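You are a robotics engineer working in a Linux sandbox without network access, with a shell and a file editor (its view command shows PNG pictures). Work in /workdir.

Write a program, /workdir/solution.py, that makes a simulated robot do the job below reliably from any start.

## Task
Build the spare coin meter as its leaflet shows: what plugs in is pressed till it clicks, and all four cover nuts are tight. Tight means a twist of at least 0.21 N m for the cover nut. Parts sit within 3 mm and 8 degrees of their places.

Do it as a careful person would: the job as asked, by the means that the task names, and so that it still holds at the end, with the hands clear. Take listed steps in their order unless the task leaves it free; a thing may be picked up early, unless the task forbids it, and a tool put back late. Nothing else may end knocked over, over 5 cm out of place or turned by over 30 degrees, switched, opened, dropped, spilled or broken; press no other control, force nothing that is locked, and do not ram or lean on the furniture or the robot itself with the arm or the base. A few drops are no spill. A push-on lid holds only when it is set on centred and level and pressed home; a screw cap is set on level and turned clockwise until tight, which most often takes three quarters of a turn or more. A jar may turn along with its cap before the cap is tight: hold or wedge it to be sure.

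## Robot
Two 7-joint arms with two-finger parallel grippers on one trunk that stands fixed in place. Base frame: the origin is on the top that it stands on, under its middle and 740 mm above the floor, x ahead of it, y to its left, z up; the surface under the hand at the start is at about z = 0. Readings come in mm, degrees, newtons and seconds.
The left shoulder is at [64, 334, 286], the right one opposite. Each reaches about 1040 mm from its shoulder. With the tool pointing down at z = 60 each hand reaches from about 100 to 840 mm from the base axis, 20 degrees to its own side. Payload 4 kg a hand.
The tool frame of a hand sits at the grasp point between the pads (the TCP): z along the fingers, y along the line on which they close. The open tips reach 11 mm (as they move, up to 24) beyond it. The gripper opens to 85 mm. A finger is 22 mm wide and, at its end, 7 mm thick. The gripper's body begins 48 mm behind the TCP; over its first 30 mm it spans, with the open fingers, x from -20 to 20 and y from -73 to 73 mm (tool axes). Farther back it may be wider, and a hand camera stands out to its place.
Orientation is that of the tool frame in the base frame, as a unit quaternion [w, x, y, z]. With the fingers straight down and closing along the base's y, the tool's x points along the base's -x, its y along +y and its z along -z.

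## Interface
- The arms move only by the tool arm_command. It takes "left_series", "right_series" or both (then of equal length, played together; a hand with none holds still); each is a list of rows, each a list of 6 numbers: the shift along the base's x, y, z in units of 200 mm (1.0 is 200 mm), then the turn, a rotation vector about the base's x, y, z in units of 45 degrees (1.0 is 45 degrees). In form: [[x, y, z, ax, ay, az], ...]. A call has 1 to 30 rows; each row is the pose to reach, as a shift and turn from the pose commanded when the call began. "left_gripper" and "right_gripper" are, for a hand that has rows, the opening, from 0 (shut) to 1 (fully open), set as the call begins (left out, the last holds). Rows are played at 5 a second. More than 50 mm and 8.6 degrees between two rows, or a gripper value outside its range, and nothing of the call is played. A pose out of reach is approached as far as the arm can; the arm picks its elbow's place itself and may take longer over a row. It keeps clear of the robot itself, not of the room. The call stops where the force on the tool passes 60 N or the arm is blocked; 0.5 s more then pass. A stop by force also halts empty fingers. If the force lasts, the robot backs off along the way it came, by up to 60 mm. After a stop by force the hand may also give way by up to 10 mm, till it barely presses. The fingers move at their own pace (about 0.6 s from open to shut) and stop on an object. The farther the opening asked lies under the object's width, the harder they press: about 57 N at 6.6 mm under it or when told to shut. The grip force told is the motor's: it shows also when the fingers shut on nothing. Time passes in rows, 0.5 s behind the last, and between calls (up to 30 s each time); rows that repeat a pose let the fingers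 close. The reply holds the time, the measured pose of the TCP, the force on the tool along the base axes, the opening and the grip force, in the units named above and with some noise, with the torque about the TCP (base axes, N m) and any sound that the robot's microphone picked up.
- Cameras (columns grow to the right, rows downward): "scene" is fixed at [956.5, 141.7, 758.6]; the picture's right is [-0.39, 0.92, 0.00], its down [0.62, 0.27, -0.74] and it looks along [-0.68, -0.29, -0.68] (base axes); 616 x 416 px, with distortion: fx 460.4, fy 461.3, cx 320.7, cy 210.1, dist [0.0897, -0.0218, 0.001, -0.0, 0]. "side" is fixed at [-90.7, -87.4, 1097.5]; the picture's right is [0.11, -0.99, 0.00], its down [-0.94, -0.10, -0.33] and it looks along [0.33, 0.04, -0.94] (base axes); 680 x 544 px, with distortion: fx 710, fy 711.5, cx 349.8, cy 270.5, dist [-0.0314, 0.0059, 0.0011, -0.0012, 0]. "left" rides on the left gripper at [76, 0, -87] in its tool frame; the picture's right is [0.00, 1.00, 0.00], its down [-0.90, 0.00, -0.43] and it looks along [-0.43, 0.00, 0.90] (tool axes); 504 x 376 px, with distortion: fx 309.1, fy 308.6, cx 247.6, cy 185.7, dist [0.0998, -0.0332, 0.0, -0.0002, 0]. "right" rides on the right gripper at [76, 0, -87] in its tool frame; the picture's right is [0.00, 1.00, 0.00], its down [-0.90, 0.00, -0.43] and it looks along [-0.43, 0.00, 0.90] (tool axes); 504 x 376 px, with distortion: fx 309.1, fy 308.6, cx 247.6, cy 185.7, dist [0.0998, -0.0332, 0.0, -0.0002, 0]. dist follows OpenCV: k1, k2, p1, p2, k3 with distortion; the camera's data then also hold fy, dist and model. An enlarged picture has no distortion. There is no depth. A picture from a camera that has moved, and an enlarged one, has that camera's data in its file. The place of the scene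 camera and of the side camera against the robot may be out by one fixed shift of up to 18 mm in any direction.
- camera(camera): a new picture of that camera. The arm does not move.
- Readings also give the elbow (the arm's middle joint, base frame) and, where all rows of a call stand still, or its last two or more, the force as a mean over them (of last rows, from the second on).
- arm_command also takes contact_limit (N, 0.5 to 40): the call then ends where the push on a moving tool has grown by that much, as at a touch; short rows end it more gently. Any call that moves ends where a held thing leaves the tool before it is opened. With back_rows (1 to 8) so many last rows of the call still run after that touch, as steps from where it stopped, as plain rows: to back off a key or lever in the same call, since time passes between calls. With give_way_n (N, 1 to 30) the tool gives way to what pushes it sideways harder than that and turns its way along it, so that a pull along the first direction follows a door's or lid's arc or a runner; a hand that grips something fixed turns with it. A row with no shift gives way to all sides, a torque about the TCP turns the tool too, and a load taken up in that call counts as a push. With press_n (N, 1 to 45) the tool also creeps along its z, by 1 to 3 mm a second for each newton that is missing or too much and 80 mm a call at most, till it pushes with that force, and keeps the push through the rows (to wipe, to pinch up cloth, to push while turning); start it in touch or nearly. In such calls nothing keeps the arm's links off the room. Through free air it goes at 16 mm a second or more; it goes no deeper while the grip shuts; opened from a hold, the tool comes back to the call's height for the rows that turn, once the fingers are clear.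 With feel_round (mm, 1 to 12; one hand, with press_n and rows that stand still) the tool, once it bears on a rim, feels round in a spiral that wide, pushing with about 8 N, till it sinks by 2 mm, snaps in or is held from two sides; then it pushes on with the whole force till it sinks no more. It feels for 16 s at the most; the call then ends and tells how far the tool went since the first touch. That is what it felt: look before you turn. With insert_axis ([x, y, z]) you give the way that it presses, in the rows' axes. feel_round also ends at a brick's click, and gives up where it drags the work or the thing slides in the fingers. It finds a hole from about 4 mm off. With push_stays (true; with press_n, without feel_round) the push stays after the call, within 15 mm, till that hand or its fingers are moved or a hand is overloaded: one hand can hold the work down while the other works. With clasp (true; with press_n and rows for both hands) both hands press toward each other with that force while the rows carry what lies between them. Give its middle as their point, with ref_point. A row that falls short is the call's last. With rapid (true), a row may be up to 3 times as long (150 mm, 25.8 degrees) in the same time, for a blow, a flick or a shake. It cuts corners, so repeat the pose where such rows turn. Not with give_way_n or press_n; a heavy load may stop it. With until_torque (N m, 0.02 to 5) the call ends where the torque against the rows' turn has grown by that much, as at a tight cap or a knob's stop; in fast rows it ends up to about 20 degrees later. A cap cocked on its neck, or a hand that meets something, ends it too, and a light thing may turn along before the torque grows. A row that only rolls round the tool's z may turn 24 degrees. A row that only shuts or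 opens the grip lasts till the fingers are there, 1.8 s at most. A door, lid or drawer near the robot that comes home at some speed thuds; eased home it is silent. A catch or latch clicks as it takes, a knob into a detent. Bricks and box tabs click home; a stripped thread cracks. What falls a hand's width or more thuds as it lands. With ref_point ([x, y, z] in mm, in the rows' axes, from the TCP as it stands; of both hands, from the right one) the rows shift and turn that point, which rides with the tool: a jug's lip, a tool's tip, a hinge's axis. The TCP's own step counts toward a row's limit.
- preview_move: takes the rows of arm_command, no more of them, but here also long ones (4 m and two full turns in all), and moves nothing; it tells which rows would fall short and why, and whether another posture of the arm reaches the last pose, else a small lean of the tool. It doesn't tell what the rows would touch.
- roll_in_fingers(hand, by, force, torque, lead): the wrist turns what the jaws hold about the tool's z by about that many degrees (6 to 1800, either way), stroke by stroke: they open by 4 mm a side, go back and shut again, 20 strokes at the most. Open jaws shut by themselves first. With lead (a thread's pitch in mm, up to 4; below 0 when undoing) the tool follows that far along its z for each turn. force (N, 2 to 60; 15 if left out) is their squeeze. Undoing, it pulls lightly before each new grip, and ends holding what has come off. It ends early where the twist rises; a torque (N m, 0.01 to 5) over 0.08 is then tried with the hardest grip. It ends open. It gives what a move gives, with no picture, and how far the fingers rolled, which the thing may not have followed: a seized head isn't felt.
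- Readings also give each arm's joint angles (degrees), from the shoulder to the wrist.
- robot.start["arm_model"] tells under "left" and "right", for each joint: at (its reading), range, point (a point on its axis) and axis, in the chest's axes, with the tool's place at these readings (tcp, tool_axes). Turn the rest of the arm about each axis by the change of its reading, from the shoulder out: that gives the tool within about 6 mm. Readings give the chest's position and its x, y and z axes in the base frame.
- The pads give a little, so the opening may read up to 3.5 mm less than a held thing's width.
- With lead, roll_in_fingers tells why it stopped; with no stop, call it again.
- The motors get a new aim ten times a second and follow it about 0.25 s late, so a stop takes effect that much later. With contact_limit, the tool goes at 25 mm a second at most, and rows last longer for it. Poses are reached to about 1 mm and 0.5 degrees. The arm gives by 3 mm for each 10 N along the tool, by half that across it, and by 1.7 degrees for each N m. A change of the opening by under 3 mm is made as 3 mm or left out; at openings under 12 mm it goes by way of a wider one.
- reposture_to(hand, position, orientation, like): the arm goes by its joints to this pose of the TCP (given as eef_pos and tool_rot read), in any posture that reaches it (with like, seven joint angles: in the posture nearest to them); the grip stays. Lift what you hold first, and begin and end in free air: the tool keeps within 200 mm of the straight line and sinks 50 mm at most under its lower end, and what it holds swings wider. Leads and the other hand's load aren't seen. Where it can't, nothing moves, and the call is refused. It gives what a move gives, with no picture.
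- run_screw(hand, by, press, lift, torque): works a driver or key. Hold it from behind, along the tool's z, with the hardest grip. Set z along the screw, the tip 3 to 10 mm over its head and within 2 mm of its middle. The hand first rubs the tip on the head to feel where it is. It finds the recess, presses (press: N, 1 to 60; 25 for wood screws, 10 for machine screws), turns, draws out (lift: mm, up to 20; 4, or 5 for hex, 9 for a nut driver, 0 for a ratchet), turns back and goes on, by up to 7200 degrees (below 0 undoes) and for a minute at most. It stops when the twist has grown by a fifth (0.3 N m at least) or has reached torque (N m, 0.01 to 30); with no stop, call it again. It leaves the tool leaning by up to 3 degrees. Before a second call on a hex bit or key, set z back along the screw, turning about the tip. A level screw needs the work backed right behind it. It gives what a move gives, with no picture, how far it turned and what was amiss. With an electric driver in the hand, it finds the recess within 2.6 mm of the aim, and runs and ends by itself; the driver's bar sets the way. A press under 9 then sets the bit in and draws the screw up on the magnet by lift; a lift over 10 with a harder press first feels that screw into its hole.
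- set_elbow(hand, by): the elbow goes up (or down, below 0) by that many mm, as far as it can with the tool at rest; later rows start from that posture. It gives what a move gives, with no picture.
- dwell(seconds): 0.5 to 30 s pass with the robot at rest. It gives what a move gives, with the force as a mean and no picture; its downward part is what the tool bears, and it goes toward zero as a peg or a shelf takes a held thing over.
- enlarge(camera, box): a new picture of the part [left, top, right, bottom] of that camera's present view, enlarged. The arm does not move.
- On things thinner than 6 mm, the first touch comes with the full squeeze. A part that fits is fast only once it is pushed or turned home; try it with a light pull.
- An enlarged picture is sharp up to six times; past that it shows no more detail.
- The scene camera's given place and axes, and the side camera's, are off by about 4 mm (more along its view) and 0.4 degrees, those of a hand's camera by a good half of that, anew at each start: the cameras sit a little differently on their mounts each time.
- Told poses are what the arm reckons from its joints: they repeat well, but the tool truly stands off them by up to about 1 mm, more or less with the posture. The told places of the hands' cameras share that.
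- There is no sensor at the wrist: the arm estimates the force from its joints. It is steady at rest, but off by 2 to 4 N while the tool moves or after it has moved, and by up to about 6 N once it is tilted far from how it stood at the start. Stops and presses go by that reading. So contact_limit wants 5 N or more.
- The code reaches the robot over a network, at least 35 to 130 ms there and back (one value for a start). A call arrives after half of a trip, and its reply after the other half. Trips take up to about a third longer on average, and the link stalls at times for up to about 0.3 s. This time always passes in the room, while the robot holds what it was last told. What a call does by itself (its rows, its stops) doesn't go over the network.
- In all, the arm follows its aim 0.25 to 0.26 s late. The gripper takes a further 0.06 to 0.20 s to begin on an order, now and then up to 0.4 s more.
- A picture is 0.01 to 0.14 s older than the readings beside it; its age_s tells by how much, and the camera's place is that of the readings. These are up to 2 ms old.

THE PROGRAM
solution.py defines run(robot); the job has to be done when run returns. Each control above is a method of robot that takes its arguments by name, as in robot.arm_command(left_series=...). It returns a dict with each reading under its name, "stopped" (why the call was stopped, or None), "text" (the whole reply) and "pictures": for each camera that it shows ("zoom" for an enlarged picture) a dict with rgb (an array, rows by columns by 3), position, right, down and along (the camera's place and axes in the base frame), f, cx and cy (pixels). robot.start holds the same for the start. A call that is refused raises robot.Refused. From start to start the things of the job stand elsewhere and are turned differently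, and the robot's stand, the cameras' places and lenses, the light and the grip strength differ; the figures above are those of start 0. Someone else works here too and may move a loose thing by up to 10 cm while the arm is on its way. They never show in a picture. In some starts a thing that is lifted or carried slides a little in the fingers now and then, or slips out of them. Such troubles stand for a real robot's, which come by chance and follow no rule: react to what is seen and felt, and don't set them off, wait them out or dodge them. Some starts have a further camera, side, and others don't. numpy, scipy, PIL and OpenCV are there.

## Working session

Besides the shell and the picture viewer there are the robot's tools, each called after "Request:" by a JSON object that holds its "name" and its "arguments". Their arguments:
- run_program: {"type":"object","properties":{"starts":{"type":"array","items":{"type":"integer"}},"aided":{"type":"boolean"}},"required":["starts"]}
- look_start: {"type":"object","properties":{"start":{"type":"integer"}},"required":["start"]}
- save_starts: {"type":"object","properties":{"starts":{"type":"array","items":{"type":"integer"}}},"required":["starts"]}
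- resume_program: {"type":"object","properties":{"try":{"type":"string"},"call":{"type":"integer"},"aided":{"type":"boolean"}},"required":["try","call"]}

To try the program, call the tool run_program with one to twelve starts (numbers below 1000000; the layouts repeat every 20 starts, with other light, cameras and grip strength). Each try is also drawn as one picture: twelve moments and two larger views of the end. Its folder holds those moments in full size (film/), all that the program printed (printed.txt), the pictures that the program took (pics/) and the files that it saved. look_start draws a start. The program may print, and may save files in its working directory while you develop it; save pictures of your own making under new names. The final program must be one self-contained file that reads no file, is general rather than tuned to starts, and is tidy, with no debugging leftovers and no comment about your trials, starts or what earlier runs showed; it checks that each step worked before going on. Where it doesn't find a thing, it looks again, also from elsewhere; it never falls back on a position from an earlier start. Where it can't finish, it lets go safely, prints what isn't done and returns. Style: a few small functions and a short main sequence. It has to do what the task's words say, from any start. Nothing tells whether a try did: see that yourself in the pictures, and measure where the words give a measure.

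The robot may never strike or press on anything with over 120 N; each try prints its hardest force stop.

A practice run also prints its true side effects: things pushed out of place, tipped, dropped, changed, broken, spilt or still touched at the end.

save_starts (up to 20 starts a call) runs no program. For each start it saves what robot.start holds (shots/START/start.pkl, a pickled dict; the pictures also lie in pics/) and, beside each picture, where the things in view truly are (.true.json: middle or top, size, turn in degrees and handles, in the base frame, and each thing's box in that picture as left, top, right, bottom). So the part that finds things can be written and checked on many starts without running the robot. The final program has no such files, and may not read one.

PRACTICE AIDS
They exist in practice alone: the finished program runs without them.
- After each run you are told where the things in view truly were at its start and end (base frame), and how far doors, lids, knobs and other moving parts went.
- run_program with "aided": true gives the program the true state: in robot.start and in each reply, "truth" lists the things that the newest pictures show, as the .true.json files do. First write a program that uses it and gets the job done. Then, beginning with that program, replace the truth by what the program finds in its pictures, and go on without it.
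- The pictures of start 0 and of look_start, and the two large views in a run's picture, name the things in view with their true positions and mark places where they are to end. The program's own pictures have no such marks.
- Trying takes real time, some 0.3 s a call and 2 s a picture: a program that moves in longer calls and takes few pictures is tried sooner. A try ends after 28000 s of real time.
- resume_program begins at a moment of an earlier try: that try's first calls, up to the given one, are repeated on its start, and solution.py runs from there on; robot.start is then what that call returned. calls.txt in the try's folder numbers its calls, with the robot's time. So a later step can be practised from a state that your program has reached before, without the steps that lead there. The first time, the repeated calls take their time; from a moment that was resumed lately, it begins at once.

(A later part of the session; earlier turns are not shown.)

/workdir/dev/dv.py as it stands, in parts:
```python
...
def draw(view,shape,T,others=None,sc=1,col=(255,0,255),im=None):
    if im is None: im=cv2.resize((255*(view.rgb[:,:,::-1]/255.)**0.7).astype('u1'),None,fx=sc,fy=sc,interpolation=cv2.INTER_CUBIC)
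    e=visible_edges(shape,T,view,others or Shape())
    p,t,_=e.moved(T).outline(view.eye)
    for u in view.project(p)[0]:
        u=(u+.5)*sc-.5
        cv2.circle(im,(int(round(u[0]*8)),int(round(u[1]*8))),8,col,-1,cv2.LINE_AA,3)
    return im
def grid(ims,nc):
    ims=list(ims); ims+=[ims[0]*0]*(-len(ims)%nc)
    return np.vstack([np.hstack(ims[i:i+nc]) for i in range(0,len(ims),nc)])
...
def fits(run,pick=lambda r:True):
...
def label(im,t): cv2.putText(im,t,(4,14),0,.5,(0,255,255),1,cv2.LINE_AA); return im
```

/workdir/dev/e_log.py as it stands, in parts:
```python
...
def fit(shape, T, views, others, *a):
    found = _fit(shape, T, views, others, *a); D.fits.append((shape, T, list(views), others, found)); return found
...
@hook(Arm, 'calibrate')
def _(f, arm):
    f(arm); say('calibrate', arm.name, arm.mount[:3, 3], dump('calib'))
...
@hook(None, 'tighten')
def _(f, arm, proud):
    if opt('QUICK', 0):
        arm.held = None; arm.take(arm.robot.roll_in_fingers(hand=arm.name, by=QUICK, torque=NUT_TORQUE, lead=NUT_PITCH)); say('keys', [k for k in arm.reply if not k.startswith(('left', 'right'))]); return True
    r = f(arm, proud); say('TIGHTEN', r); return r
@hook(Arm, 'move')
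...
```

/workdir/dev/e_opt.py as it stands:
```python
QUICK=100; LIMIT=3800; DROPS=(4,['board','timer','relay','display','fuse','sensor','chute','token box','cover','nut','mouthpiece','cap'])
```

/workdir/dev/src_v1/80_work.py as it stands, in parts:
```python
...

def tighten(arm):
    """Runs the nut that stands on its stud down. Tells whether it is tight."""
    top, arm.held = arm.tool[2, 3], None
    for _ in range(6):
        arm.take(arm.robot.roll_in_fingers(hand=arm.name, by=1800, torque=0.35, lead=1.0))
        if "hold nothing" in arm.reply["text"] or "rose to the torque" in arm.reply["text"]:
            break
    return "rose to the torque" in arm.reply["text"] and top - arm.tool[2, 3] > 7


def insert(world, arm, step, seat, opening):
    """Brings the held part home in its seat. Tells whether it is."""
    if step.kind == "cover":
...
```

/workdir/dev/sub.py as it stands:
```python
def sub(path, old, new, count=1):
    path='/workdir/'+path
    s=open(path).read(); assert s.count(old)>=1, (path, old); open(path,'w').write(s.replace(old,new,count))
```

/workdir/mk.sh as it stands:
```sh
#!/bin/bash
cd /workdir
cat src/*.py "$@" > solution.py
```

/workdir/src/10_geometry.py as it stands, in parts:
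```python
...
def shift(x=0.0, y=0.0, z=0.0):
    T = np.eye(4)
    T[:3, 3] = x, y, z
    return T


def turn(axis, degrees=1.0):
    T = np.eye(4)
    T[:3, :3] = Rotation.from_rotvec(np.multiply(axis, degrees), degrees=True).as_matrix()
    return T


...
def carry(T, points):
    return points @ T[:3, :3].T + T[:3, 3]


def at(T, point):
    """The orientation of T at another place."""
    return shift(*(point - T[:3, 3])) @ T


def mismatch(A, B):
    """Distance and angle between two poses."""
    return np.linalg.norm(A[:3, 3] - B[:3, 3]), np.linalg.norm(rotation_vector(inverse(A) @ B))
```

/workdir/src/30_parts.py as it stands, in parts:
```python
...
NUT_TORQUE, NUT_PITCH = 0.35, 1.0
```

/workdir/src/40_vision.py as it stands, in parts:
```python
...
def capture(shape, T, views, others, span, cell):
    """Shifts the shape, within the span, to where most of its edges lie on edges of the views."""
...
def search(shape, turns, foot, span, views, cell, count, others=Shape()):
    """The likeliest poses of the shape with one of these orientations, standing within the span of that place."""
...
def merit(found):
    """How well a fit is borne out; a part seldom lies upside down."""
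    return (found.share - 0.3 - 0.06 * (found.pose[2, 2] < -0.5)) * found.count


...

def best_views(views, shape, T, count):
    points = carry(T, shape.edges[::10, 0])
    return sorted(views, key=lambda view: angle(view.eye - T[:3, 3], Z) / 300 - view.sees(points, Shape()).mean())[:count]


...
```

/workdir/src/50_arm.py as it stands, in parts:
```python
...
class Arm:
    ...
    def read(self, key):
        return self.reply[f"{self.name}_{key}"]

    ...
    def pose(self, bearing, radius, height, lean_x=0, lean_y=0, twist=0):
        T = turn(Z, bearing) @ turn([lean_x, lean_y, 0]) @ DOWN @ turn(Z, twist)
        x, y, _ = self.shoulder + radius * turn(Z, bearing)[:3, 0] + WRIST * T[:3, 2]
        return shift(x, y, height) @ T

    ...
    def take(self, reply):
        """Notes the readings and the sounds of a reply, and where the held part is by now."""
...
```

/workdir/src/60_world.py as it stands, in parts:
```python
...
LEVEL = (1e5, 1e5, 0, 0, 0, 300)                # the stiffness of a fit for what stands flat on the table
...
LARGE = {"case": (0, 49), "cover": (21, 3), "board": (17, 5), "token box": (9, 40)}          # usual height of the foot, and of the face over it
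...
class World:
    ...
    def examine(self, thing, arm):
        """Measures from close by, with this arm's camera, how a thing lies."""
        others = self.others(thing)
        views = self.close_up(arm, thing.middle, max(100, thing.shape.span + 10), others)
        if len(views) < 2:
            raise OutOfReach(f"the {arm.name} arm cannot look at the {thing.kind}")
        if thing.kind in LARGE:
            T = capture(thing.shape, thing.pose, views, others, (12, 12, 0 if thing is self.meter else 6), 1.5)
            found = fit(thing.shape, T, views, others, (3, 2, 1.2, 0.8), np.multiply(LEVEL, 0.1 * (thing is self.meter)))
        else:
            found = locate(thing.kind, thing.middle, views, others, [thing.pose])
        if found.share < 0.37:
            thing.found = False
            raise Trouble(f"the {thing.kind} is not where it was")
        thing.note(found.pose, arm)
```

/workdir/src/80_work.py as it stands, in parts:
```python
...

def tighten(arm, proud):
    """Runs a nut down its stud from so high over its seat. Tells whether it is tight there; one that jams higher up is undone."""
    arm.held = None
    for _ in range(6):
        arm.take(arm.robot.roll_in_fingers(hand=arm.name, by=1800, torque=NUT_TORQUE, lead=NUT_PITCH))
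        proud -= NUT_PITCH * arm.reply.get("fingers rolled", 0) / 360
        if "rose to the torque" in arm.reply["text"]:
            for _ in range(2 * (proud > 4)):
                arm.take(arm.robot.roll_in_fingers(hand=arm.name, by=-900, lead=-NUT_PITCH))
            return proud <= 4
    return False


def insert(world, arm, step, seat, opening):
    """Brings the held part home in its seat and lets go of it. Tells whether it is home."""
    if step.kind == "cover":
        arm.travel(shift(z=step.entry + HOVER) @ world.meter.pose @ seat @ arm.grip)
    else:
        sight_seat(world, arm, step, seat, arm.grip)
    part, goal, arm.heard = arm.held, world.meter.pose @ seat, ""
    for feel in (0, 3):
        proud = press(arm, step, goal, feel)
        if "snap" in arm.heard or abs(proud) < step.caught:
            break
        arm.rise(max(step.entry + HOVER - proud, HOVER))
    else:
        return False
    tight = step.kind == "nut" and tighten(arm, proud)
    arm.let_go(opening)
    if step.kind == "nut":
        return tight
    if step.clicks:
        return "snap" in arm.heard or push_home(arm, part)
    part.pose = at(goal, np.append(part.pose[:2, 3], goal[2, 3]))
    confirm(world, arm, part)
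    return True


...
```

```bash
cd /workdir && cat > /tmp/ed.py <<'E'
exec(open('/workdir/dev/sub.py').read())
f='src/60_world.py'
sub(f,'''            T = capture(thing.shape, thing.pose, views, others, (12, 12, 0 if thing is self.meter else 6), 1.5)
            found = fit(thing.shape, T, views, others, (3, 2, 1.2, 0.8), np.multiply(LEVEL, 0.1 * (thing is self.meter)))
''','''            found = relocate(thing.shape, thing.pose, views, others, np.multiply(LEVEL, 0.1 * (thing is self.meter)))
''')
sub(f,'if found.share < 0.37:','if found.share < 0.34:')
f='src/40_vision.py'
sub(f,'0.06 * (found.pose[2, 2] < -0.5)','0.03 * (found.pose[2, 2] < -0.5)')
sub(f,'''def best_views(''','''def relocate(shape, pose, views, others, stiffness):
    """The best fit of a large thing that lies about at this pose, or has been pushed aside from it."""
    turns = [turn(Z, yaw) @ at(pose, 0) for yaw in range(-12, 13, 2)]
    foot = np.append(carry(pose, shape.middle)[:2], carry(pose, shape.edges[:, 0])[:, 2].min())
    starts = [capture(shape, T, views, others, (8, 8, 5), 1.2) for T in (pose, *search(shape, turns, foot, (60, 60, 0), views, 3, 1))]
    return max((fit(shape, T, views, others, (3, 2, 1.2, 0.8), stiffness) for T in starts), key=lambda found: found.share)


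def best_views(''')
f='src/80_work.py'
sub(f,'''def tighten(arm, proud):
    """Runs a nut down its stud from so high over its seat. Tells whether it is tight there; one that jams higher up is undone."""
    arm.held = None
    for _ in range(6):
        arm.take(arm.robot.roll_in_fingers(hand=arm.name, by=1800, torque=NUT_TORQUE, lead=NUT_PITCH))
        proud -= NUT_PITCH * arm.reply.get("fingers rolled", 0) / 360
        if "rose to the torque" in arm.reply["text"]:
            for _ in range(2 * (proud > 4)):
                arm.take(arm.robot.roll_in_fingers(hand=arm.name, by=-900, lead=-NUT_PITCH))
            return proud <= 4
    return False
''','''def tighten(arm):
    """Runs a nut down its stud. Tells whether it got tight; one that jams in its first turns is undone."""
    arm.held, turns = None, 0
    for _ in range(6):
        arm.take(arm.robot.roll_in_fingers(hand=arm.name, by=1800, torque=NUT_TORQUE, lead=NUT_PITCH))
        turns += arm.reply.get("fingers rolled", 0) / 360
        if "rose to the torque" in arm.reply["text"]:
            for _ in range(2 * (turns < 3)):
                arm.take(arm.robot.roll_in_fingers(hand=arm.name, by=-900, lead=-NUT_PITCH))
            return turns >= 3
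    return False
''')
sub(f,'tighten(arm, proud)','tighten(arm)')
sub(f,'''or abs(proud) < step.caught:''','''or (-step.caught if step.clicks else -3) < proud < step.caught:''')
f='dev/e_log.py'
sub(f,'def _(f, arm, proud):','def _(f, arm):'); sub(f,'r = f(arm, proud);','r = f(arm);')
E
python3 /tmp/ed.py; cat > dev/q11.py <<'E'
exec(open('/workdir/dev/dv.py').read())
recs=[r for run in ('029_start4','029_start7','025_start0','025_start12') for r in fits(run,lambda r:r['tag'].startswith('examine') and r['tag'][8:] in LARGE)]
seen=collections.Counter()
for r in sorted(recs,key=lambda r:r['tag'])[int(sys.argv[1])::2]:
    kind=r['tag'][8:]; shape=r['shape']; v,o=r['views'],r['others']; m=kind=='case'
    t=time.time()
    go=lambda T: relocate(shape,T,v,o,np.multiply(LEVEL,.1*m))
    P=r['pose']
    true=go(r['before']); t=time.time()-t
    wrong=[go(r['before']@shift(*d)@turn(Z,a)) for d,a in (((18,0,0),0),((-30,45,0),7))]
    print(r['run'][4:],r['k'],kind,f"{t:.0f}s {r['share']:.2f} new {true.share:.2f}",P[2,3].round(1),true.pose[2,3].round(1),(true.pose-P)[:2,3],'|',' '.join(f'{f.share:.2f}'+'*'*bool(mismatch(f.pose,true.pose)[0]<1.5 and mismatch(f.pose,true.pose)[1]<1) for f in wrong),flush=True)
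E
(timeout 570 python3 dev/q11.py 0 > /tmp/a0 2>&1 & timeout 570 python3 dev/q11.py 1 > /tmp/a1 2>&1; wait); sort -k3,3 -k1,1 -k2,2n /tmp/a0 /tmp/a1
for k in confirm sight; do grep -ah "\] $k" runs/02[59]_*/printed.txt | grep -o "share [0-9.]* n [0-9]*" | sort | head -12 | tr '\n' ';'; echo; done
```

```text
start0 20 board 2s 0.55 new 0.54 16.5 16.6 [ 0.02 -0.  ] | 0.54* 0.54*
start12 23 board 1s 0.64 new 0.63 16.5 16.5 [-0.01 -0.  ] | 0.63* 0.63*
start4 20 board 2s 0.46 new 0.49 14.8 16.6 [0.69 0.38] | 0.51* 0.48*
start4 23 board 2s 0.58 new 0.57 14.8 14.8 [0.   0.01] | 0.57* 0.57*
start4 26 board 1s 0.56 new 0.55 14.9 14.9 [ 0. -0.] | 0.55* 0.55*
start7 21 board 2s 0.46 new 0.46 13.9 13.9 [-0.01  0.02] | 0.39* 0.46*
start0 21 case 2s 0.57 new 0.56 -1.4 -1.2 [-0.03 -0.03] | 0.56* 0.57*
start0 58 case 4s 0.49 new 0.49 -0.8 -0.7 [ 0.   -0.06] | 0.49* 0.49*
start0 64 case 5s 0.50 new 0.50 -0.8 -0.7 [ 0.01 -0.09] | 0.50* 0.49*
start0 72 case 5s 0.53 new 0.51 -1.6 -1.5 [-0.06  0.19] | 0.51* 0.52*
start0 76 case 5s 0.52 new 0.51 -1.2 -0.9 [ 0.06 -0.19] | 0.51* 0.51*
start0 84 case 5s 0.52 new 0.51 -1.8 -1.8 [0.01 0.21] | 0.51* 0.51*
start0 105 case 8s 0.48 new 0.47 -0.9 -0.6 [ 0.08 -0.19] | 0.47* 0.47*
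start0 113 case 8s 0.59 new 0.59 -0.7 -0.8 [0.15 0.03] | 0.59* 0.58*
start0 125 case 11s 0.43 new 0.38 0.3 1.9 [ 0.15 -1.51] | 0.38* 0.37*
start0 151 case 11s 0.42 new 0.35 3.2 1.1 [-0.44  1.93] | 0.34* 0.31
start12 24 case 2s 0.64 new 0.61 -1.5 -1.5 [0.01 0.08] | 0.61* 0.29
start12 40 case 4s 0.62 new 0.61 -0.0 -0.0 [ 0.   -0.03] | 0.61* 0.61*
start12 52 case 4s 0.52 new 0.51 -1.7 -1.8 [-0.07  0.08] | 0.51* 0.51*
start12 62 case 4s 0.61 new 0.59 -0.1 0.0 [-0.01 -0.1 ] | 0.59* 0.59*
start12 65 case 4s 0.51 new 0.51 -1.3 -1.3 [-0.01 -0.02] | 0.51* 0.51*
start12 69 case 4s 0.57 new 0.56 -0.2 -0.3 [0.01 0.01] | 0.56* 0.56*
start12 76 case 4s 0.50 new 0.49 -1.2 -1.1 [-0.05  0.03] | 0.49* 0.49*
start12 99 case 8s 0.58 new 0.57 -0.7 -0.7 [0.08 0.01] | 0.57* 0.57*
start12 114 case 8s 0.56 new 0.55 0.8 -0.6 [-1.06 -0.85] | 0.55* 0.55*
start12 120 case 9s 0.51 new 0.46 2.4 1.9 [-0.73  1.17] | 0.46* 0.22
start4 21 case 2s 0.33 new 0.41 -0.9 -2.9 [-2.74  0.51] | 0.41* 0.40*
start4 24 case 2s 0.36 new 0.39 -0.8 -3.0 [-2.19  1.06] | 0.38* 0.38*
start4 27 case 2s 0.40 new 0.40 -2.2 -2.7 [0.09 0.05] | 0.40* 0.29
start4 35 case 3s 0.57 new 0.57 -0.8 -0.7 [0.02 0.01] | 0.57* 0.57*
start4 40 case 4s 0.43 new 0.43 -2.7 -3.1 [ 0.19 -0.05] | 0.44* 0.43*
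start4 47 case 5s 0.52 new 0.51 -0.6 -0.5 [ 0.01 -0.  ] | 0.51* 0.51*
start4 66 case 5s 0.45 new 0.44 -2.7 -2.9 [ 0.08 -0.  ] | 0.44* 0.44*
start4 82 case 6s 0.53 new 0.52 -1.5 -1.5 [ 0.01 -0.  ] | 0.52* 0.52*
start4 88 case 6s 0.45 new 0.44 -2.6 -2.6 [0.02 0.01] | 0.44* 0.44*
start4 106 case 8s 0.48 new 0.47 -0.6 -0.4 [0.03 0.01] | 0.47* 0.47*
start4 121 case 8s 0.48 new 0.50 -2.0 -2.6 [-0.03 -0.09] | 0.50* 0.50*
start4 127 case 10s 0.60 new 0.59 -0.6 -0.4 [0.01 0.01] | 0.59* 0.15
start7 22 case 2s 0.50 new 0.50 -0.7 -0.7 [-0.    0.01] | 0.50* 0.50*
start7 30 case 4s 0.46 new 0.46 -1.7 -1.7 [-0.03 -0.01] | 0.47* 0.47*
start7 35 case 4s 0.42 new 0.42 -1.7 -0.5 [-0.3   0.59] | 0.42* 0.42*
start7 76 case 8s 0.45 new 0.45 -2.2 -2.5 [-0.04 -0.  ] | 0.45* 0.27
start7 86 case 8s 0.47 new 0.47 -0.5 -0.2 [-0.01 -0.09] | 0.47* 0.47*
start7 100 case 10s 0.47 new 0.48 -1.4 -1.8 [-0.12  0.08] | 0.48* 0.19
start7 115 case 10s 0.42 new 0.41 -0.8 -0.3 [-0.09  0.03] | 0.41* 0.41*
start7 123 case 12s 0.42 new 0.42 -1.3 -1.6 [-0.02  0.05] | 0.42* 0.20
start7 125 case 12s 0.42 new 0.42 -0.8 -0.5 [-0.01 -0.02] | 0.42* 0.42*
start0 104 cover 1s 0.75 new 0.75 20.0 20.0 [ 0. -0.] | 0.75* 0.47*
start12 98 cover 1s 0.88 new 0.88 21.0 21.0 [-0. -0.] | 0.88* 0.88*
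start4 105 cover 1s 0.85 new 0.85 20.8 20.8 [-0. -0.] | 0.85* 0.85*
start7 75 cover 1s 0.70 new 0.70 19.0 19.0 [0. 0.] | 0.70* 0.69*
start0 97 token box 1s 0.56 new 0.56 7.1 7.1 [-0. -0.] | 0.56* 0.48
start12 91 token box 1s 0.55 new 0.54 7.2 7.2 [ 0.03 -0.01] | 0.54* 0.54*
start4 95 token box 1s 0.54 new 0.54 6.1 6.1 [-0.05 -0.01] | 0.54* 0.54*
start4 98 token box 1s 0.48 new 0.48 39.6 39.6 [-0.04  0.07] | 0.48* 0.14
start7 68 token box 1s 0.39 new 0.40 8.8 8.8 [0.02 0.02] | 0.38* 0.35*
share 0.15 n 106;share 0.45 n 97;share 0.48 n 92;share 0.50 n 178;share 0.50 n 562;share 0.51 n 57;share 0.53 n 49;share 0.55 n 182;share 0.58 n 152;share 0.58 n 46;share 0.59 n 565;share 0.59 n 69;
share 0.35 n 199;share 0.35 n 410;share 0.38 n 395;share 0.39 n 1359;share 0.39 n 285;share 0.39 n 619;share 0.40 n 169;share 0.41 n 247;share 0.41 n 452;share 0.42 n 1336;share 0.42 n 817;share 0.43 n 111;
```

```bash
cd /workdir && ls runs/025_start0 runs/025_start12; grep -a "cover\|nut" runs/025_start0/printed.txt | grep -a "hold\|PRESS\|confirm\|examine" | cut -c1-200 | head -30; cat > dev/q12.py <<'E'
exec(open('/workdir/dev/dv.py').read())
ims=[]
for run,ks in (('025_start0',(113,125,151)),):
  for r in fits(run,lambda r:r['k'] in ks):
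    f=relocate(r['shape'],r['before'],r['views'],r['others'],np.multiply(LEVEL,.1))
    for v in r['views']: ims.append(label(cv2.resize(draw(v,r['shape'],f.pose,r['others'],sc=2),None,fx=.6,fy=.6,interpolation=cv2.INTER_AREA),str(r['k'])))
cv2.imwrite('dev/m.png',grid(ims,3))
E
python3 dev/q12.py
```

```text
runs/025_start0:
calls.txt
film
film.png
fits.pkl
pics
printed.txt
solution.py
states.pkl

runs/025_start12:
calls.txt
film
film.png
fits.pkl
pics
printed.txt
solution.py
states.pkl
[  1793 c1197 r2025] examine cover left [-0.5 -0.5 -0.2] [-0.1 -0.2  0. ] err [ 0.1 -0.5 -1.2] tilt 0/0 yaw -90.0/-90.0 #104 share 0.75 n 1687 v3
[  1824 c1223 r2060] confirm cover [0.2 0.3 0.1] [ 0.   0.1 -0. ] #108 share 0.84 n 259 v1
[  1841 c1237 r2091] PRESS cover feel 0 proud 0.5 [ 0.1 -0.5  0.5] [-0.1 -0.   0.2] 
[  1846 c1240 r2099] confirm cover [0.  0.5 0. ] [ 0.1 -0.  -0.1] #111 share 0.71 n 241 v1
[  1867 c1255 r2123] examine nut right [ 0.7  0.6 -0. ] [ -1.   -0.4 -12.2] err [ 0.2  0.1 -1.1] tilt 0/0 yaw 120.0/-136.0 #112 share 0.74 n 539 v3
[  1892 c1272 r2151] confirm nut [-0.1 -0.2  0. ] [-0.  0.  0.] #114 share 0.80 n 180 v1
[  1910 c1290 r2187] PRESS nut feel 0 proud 5.6 [ 0.3 -0.6  5.6] [-1.   0.1 -0.4] 
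[  1942 c1306 r2243] examine nut right [ 0.3  0.3 -0.1] [-1.1 -0.5 -0.3] err [-0.1  0.2 -1.1] tilt 0/0 yaw 143.5/-137.0 #119 share 0.68 n 533 v3
[  1952 c1311 r2252] confirm nut [ 0.3 -0.1  0. ] [-0.  0. -0.] #120 share 0.81 n 182 v1
[  1970 c1328 r2287] PRESS nut feel 0 proud 5.1 [ 1.  -0.7  5.1] [ 0.1 -0.1  0.1] 
[  2024 c1351 r2362] confirm nut [-0.8 -0.3  0. ] [-0. -0.  0.] #126 share 0.70 n 167 v1
[  2054 c1374 r2397] examine nut left [-0.1 -0.7  0.4] [  1.3  -0.2 174.2] err [ 0.4 -0.4 -1.4] tilt 0/0 yaw 84.2/63.0 #127 share 0.71 n 541 v3
[  2064 c1379 r2405] confirm nut [-0.   0.2  0. ] [ 0. -0. -0.] #128 share 0.81 n 182 v1
[  2084 c1398 r2437] PRESS nut feel 0 proud 4.8 [0.8 0.7 4.8] [ 0.4  0.3 -0.1] 
[  2109 c1407 r2475] confirm nut [ 0.4 -0.5  0. ] [-0. -0.  0.] #133 share 0.75 n 165 v1
[  2145 c1430 r2518] examine nut left [ 1.3 -0.4  0.8] [-0.5  0.  -6.3] err [-0.3 -0.4 -1.6] tilt 1/0 yaw -96.0/0.0 #134 share 0.62 n 564 v3
[  2155 c1435 r2526] confirm nut [0.1 0.  0. ] [ 0. -0. -0.] #135 share 0.81 n 184 v1
[  2175 c1454 r2560] PRESS nut feel 0 proud 6.1 [0.9 0.1 6.1] [ 0.  -0.   0.1] 
```

View /workdir/dev/m.png

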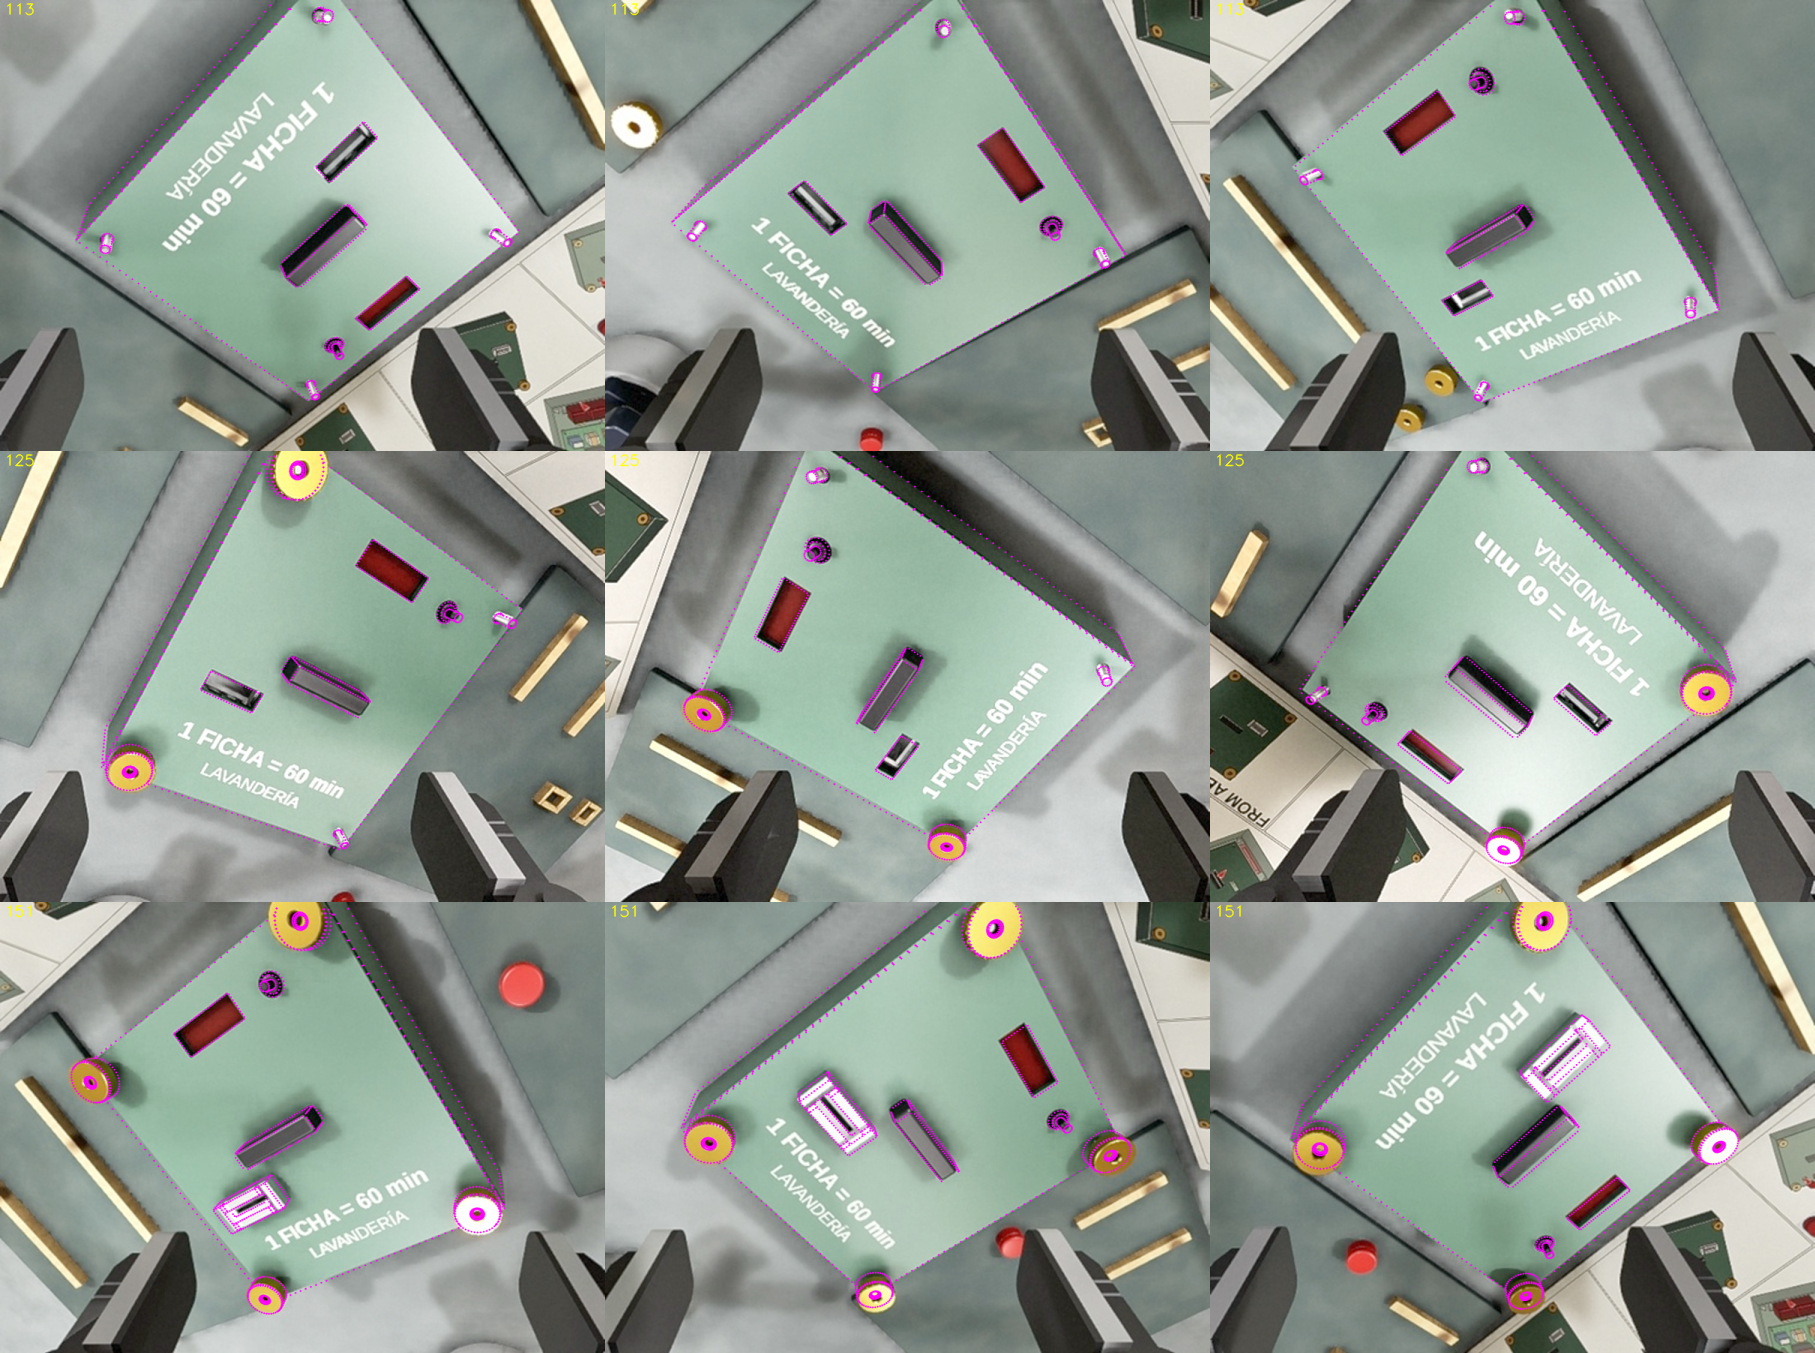

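```bash
cd /workdir && echo "LIMIT=7000" > dev/e_opt.py && ./mk.sh dev/e_log.py dev/e_opt.py && python3 -c "import solution"
```

```text
(no output)
```

Request:
{"name": "run_program", "arguments": {"starts": [102,113]}}

```text
start 102: the program ran to its end; ended at 3425 s after 1989 calls; force stops 0; side effects: none; picture: runs/030_start102/film.png
truly, at the start (base frame, mm): spare meter case middle [335.0, 50.0, 34.0], turned -90.0 degrees; circuit board middle [461.0, -178.0, 43.0], turned -90.0 degrees; coin chute middle [530.0, -291.0, 25.0], turned 42.0 degrees; token box middle [362.0, -158.0, 29.0], turned -90.0 degrees; meter cover middle [403.0, 310.0, 32.0], turned -90.0 degrees; relay middle [290.0, -206.0, 21.0], turned 78.0 degrees; timer module middle [279.0, -64.0, 15.0], turned -177.0 degrees; display module middle [191.0, -334.0, 16.0], turned -126.0 degrees; meter fuse middle [480.0, -73.0, 9.0], turned -83.0 degrees; coin sensor middle [285.0, -146.0, 17.0], turned -90.0 degrees; cover nut middle [294.0, 463.0, 7.0], turned 35.0 degrees; cover nut middle [117.0, 426.0, 7.0], turned -140.0 degrees; cover nut middle [214.0, 285.0, 16.0], turned 90.0 degrees; cover nut middle [301.0, 180.0, 9.0], turned 170.0 degrees; start button cap middle [153.0, -138.0, 8.0], turned 33.0 degrees; coin mouthpiece middle [263.0, -258.0, 18.0], turned 151.0 degrees
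truly, at the end (base frame, mm): spare meter case middle [335.0, 50.0, 34.0], turned -90.0 degrees; circuit board middle [386.0, 50.0, 40.0], turned -90.0 degrees; coin chute middle [308.0, 99.0, 25.0], turned 90.0 degrees; token box middle [257.0, 49.0, 26.0], turned -90.0 degrees; meter cover middle [335.0, 49.0, 61.0], turned -90.0 degrees; relay middle [370.0, 98.0, 33.0], turned 90.0 degrees; timer module middle [370.0, 3.0, 33.0], turned -90.0 degrees; display module middle [418.0, 50.0, 33.0], turned -89.0 degrees; meter fuse middle [414.0, 98.0, 32.0], turned -91.0 degrees; coin sensor middle [307.0, 28.0, 21.0], turned 90.0 degrees; cover nut middle [238.0, -37.0, 61.0], turned -102.0 degrees; cover nut middle [432.0, -37.0, 61.0], turned 87.0 degrees; cover nut middle [432.0, 137.0, 61.0], turned -77.0 degrees; cover nut middle [238.0, 137.0, 61.0], turned 166.0 degrees; start button cap middle [416.0, 0.0, 64.0], turned 65.0 degrees; coin mouthpiece middle [307.0, 99.0, 58.0], turned 90.0 degrees
 c1908 r4829] LET GO opening 43 lean 1 
[  3322 c1908 r4829] ===== mouthpiece 13
[  3335 c1920 r4844] examine mouthpiece left [ 0.5 -0.2  0.4] [  -0.1   -1.  -180. ]  #160 share 0.75 n 671 v3
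[  3335 c1920 r4845] PICK mouthpiece left [ 263.7 -258.3   38. ] direct True lean 0 cost 3.5 width 22 opening 37 strain 0.9
[  3345 c1925 r4852] confirm mouthpiece [-0.   0.1 -0. ] [-0. -0.  0.] #161 share 0.82 n 211 v1
[  3350 c1927 r4855]     arm_ l  [ 263.8 -258.5   38. ] F [2.0, -0.8, 2.4] w 22.0 43.2 []
[  3355 c1932 r4861] sight [ 0.3 -0.2 -0. ] [-0. -0. -0.] #162 share 0.63 n 89 v1
[  3359 c1937 r4869] sight [-0.  -0.  -0.1] [ 0.  0. -0.] #163 share 0.59 n 156 v2
[  3359 c1938 r4870] hold [ 0.  -0.   0.2] [ 0.   0.1 -0. ] [0.67, 0.68]  #164 share 0.67 n 202 v1
[  3362 c1942 r4879]     settled [-0.1  0.3  0.7] [-0.1 -0.  -0. ] [27.5, 26.6, -19.9, 123.8, 16.7, 31.9, 30.2]
[  3365 c1943 r4895]     arm_ l {'press_n': 45} [307.1  98.2  78. ] F [-2.3, 0.0, 42.1] w 22.0 42.0 ['heard: snap']
[  3367 c1944 r4904]     arm_ l {'press_n': 5} [307.2  98.4  78.2] F [3.0, -3.8, 3.5] w 22.0 42.9 []
[  3367 c1944 r4904] PRESS mouthpiece feel 0 proud -0.4 [-0.6 -1.2 -0.4] [-0.8  0.3  0.1] heard: snap
[  3370 c1946 r4910] LET GO opening 37 lean 1 ('mouthpiece', array([307.1,  98.3,  56.9]))
[  3370 c1946 r4910] ===== cap 14
[  3386 c1960 r4925] examine cap left [ 1.1 -0.1  0.5] [1.3 0.1 0.2]  #165 share 0.68 n 159 v3
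[  3386 c1960 r4926] PICK cap left [ 153.7 -138.1   26.1] direct True lean 0 cost 4.0 width 24 opening 39 strain 1.2
[  3396 c1965 r4933] confirm cap [-0.4 -0.4 -0. ] [ 0. -0.  0.] #166 share 0.74 n 58 v1
[  3400 c1967 r4936]     arm_ l  [ 153.8 -138.6   25.7] F [0.9, -0.8, 2.5] w 23.6 43.0 []
[  3404 c1972 r4942] sight [-0.3  0.1  0.1] [-0. -0. -0.] #167 share 0.55 n 147 v1
[  3408 c1977 r4948] sight [-0.2 -0.3 -0. ] [ 0.  0. -0.] #168 share 0.54 n 429 v2
[  3408 c1978 r4948] hold [ 0.  -0.   0.1] [0. 0. 0.] [0.58, 0.58]  #169 share 0.58 n 53 v1
[  3411 c1982 r4952]     settled [-0.4 -0.3 -0. ] [-0.1 -0.2 -0.4] [38.5, 37.8, -6.5, 95.3, 5.6, 47.0, -2.3]
[  3414 c1983 r4966]     arm_ l {'press_n': 45} [418.8  -1.9  78.3] F [-1.6, 2.4, 44.4] w 23.6 43.3 ['heard: snap']
[  3416 c1984 r4977]     arm_ l {'press_n': 5} [417.7  -0.7  78.2] F [1.4, -1.6, 7.7] w 23.6 42.4 []
[  3416 c1984 r4977] PRESS cap feel 0 proud -2.8 [ 0.2 -0.1 -2.8] [-0.2 -0.4  1.8] heard: snap
[  3419 c1986 r4984] LET GO opening 39 lean 0 ('cap', array([417.7,  -0.6,  59.3]))
[  3425 c1989 r4988] END

start 113: the program ran to its end; ended at 1817 s after 1136 calls; force stops 0; side effects: none; picture: runs/030_start113/film.png
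truly, at the start (base frame, mm): spare meter case middle [266.0, -3.0, 34.0], turned -92.0 degrees; circuit board middle [404.0, -202.0, 43.0], turned 96.0 degrees; coin chute middle [411.0, -362.0, 28.0], turned -90.0 degrees; token box middle [312.0, -208.0, 29.0], turned -90.0 degrees; meter cover middle [353.0, 260.0, 32.0], turned -90.0 degrees; relay middle [212.0, -147.0, 21.0], turned 98.0 degrees; timer module middle [247.0, -245.0, 24.0], turned -90.0 degrees; display module middle [228.0, -398.0, 20.0], turned 146.0 degrees; meter fuse middle [372.0, -322.0, 18.0], turned 52.0 degrees; coin sensor middle [460.0, -338.0, 17.0], turned -107.0 degrees; cover nut middle [202.0, 286.0, 16.0], turned 72.0 degrees; cover nut middle [96.0, 239.0, 7.0], turned 115.0 degrees; cover nut middle [200.0, 237.0, 16.0], turned -52.0 degrees; cover nut middle [150.0, 197.0, 9.0], turned -174.0 degrees; start button cap middle [124.0, -277.0, 8.0], turned 146.0 degrees; coin mouthpiece middle [193.0, -312.0, 18.0], turned -176.0 degrees
truly, at the end (base frame, mm): spare meter case middle [266.0, -3.0, 34.0], turned -92.0 degrees; circuit board middle [317.0, -6.0, 40.0], turned -92.0 degrees; coin chute middle [411.0, -362.0, 28.0], turned -90.0 degrees; token box middle [312.0, -208.0, 29.0], turned -90.0 degrees; meter cover middle [353.0, 260.0, 32.0], turned -90.0 degrees; relay middle [302.0, 43.0, 33.0], turned -91.0 degrees; timer module middle [300.0, -53.0, 33.0], turned -92.0 degrees; display module middle [349.0, -6.0, 33.0], turned 89.0 degrees; meter fuse middle [346.0, 42.0, 32.0], turned -39.0 degrees; coin sensor middle [343.0, -124.0, 14.0], turned 6.0 degrees; cover nut middle [202.0, 286.0, 16.0], turned 72.0 degrees; cover nut middle [96.0, 239.0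, 7.0], turned 115.0 degrees; cover nut middle [200.0, 237.0, 16.0], turned -52.0 degrees; cover nut middle [150.0, 197.0, 9.0], turned -174.0 degrees; start button cap middle [124.0, -277.0, 8.0], turned 146.0 degrees; coin mouthpiece middle [193.0, -312.0, 18.0], turned -176.0 degrees
or: there is no way to take hold of the sensor
[  1293 c878 r1779] ===== sensor 5
[  1323 c890 r1815] examine sensor right [-0.2  0.3  0.6] [ 0.8  0.1 -1.7]  #74 share 0.56 n 439 v3
sensor: there is no way to take hold of the sensor
[  1323 c890 r1823] ===== sensor 5
[  1351 c902 r1857] examine sensor right [ 0.4 -0.5 -0.5] [-0.8 -0.6  1.9]  #75 share 0.66 n 370 v3
sensor: there is no way to take hold of the sensor
[  1351 c902 r1866] ===== sensor 5
[  1383 c914 r1904] examine sensor right [-0.2  0.3 -0. ] [ 0.1  0.9 -0.4]  #76 share 0.58 n 422 v3
sensor: there is no way to take hold of the sensor
[  1383 c914 r1912] ===== sensor 5
[  1448 c973 r1985] large case [267.   -2.8  32.9]  #77 share 0.48 n 8498 v4
[  1448 c973 r2004] large token box [ 313.1 -207.2   25.8]  #78 share 0.61 n 2490 v4
[  1448 c973 r2035] large cover [352.9 261.5  30. ]  #79 share 0.54 n 1865 v4
[  1500 c988 r2089] identify cap [ 124.4 -277.3    6. ] tilt 2  #80 share 0.61 n 166 v3
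[  1526 c1003 r2120] identify nut [150.1 197.8   7.9] tilt 18  #81 share 0.55 n 523 v3
[  1545 c1016 r2147] identify nut [200.2 237.3  14.7] tilt 1  #82 share 0.70 n 527 v3
[  1564 c1028 r2175] identify nut [202.2 286.2  14.2] tilt 1  #83 share 0.57 n 526 v3
[  1590 c1043 r2221] identify sensor [ 343.5 -124.2   12.2] tilt 90  #84 share 0.59 n 398 v3
[  1633 c1058 r2263] identify nut [ 96.7 238.4   5.4] tilt 1  #85 share 0.56 n 524 v3
[  1656 c1073 r2295] identify mouthpiece [ 193.6 -312.    16. ] tilt 0  #86 share 0.62 n 655 v3
[  1677 c1085 r2318] identify chute [ 411.8 -361.8   27. ] tilt 1  #87 share 0.61 n 881 v3
sensor: there is no way to take hold of the sensor
[  1677 c1085 r2325] ===== sensor 5
[  1701 c1097 r2360] examine sensor right [ 0.1 -0.1  0. ] [-0.4  0.8  1.1]  #88 share 0.56 n 424 v3
sensor: there is no way to take hold of the sensor
[  1701 c1097 r2368] ===== sensor 5
[  1732 c1109 r2410] examine sensor right [-0.2  0.3  0.6] [ 0.5 -0.4 -1.7]  #89 share 0.52 n 417 v3
sensor: there is no way to take hold of the sensor
[  1732 c1109 r2417] ===== sensor 5
[  1760 c1121 r2457] examine sensor right [ 0.2 -0.4 -0.6] [-0.5 -0.1  2. ]  #90 share 0.61 n 424 v3
sensor: there is no way to take hold of the sensor
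[  1760 c1121 r2466] ===== sensor 5
[  1791 c1133 r2504] examine sensor right [ 0.  -0.   0.2] [ 0.2 -0.8 -1.2]  #91 share 0.52 n 440 v3
sensor: there is no way to take hold of the sensor
Not done: sensor, chute, token box, cover, nut, nut, nut, nut, mouthpiece, cap
[  1817 c1136 r2534] END
```

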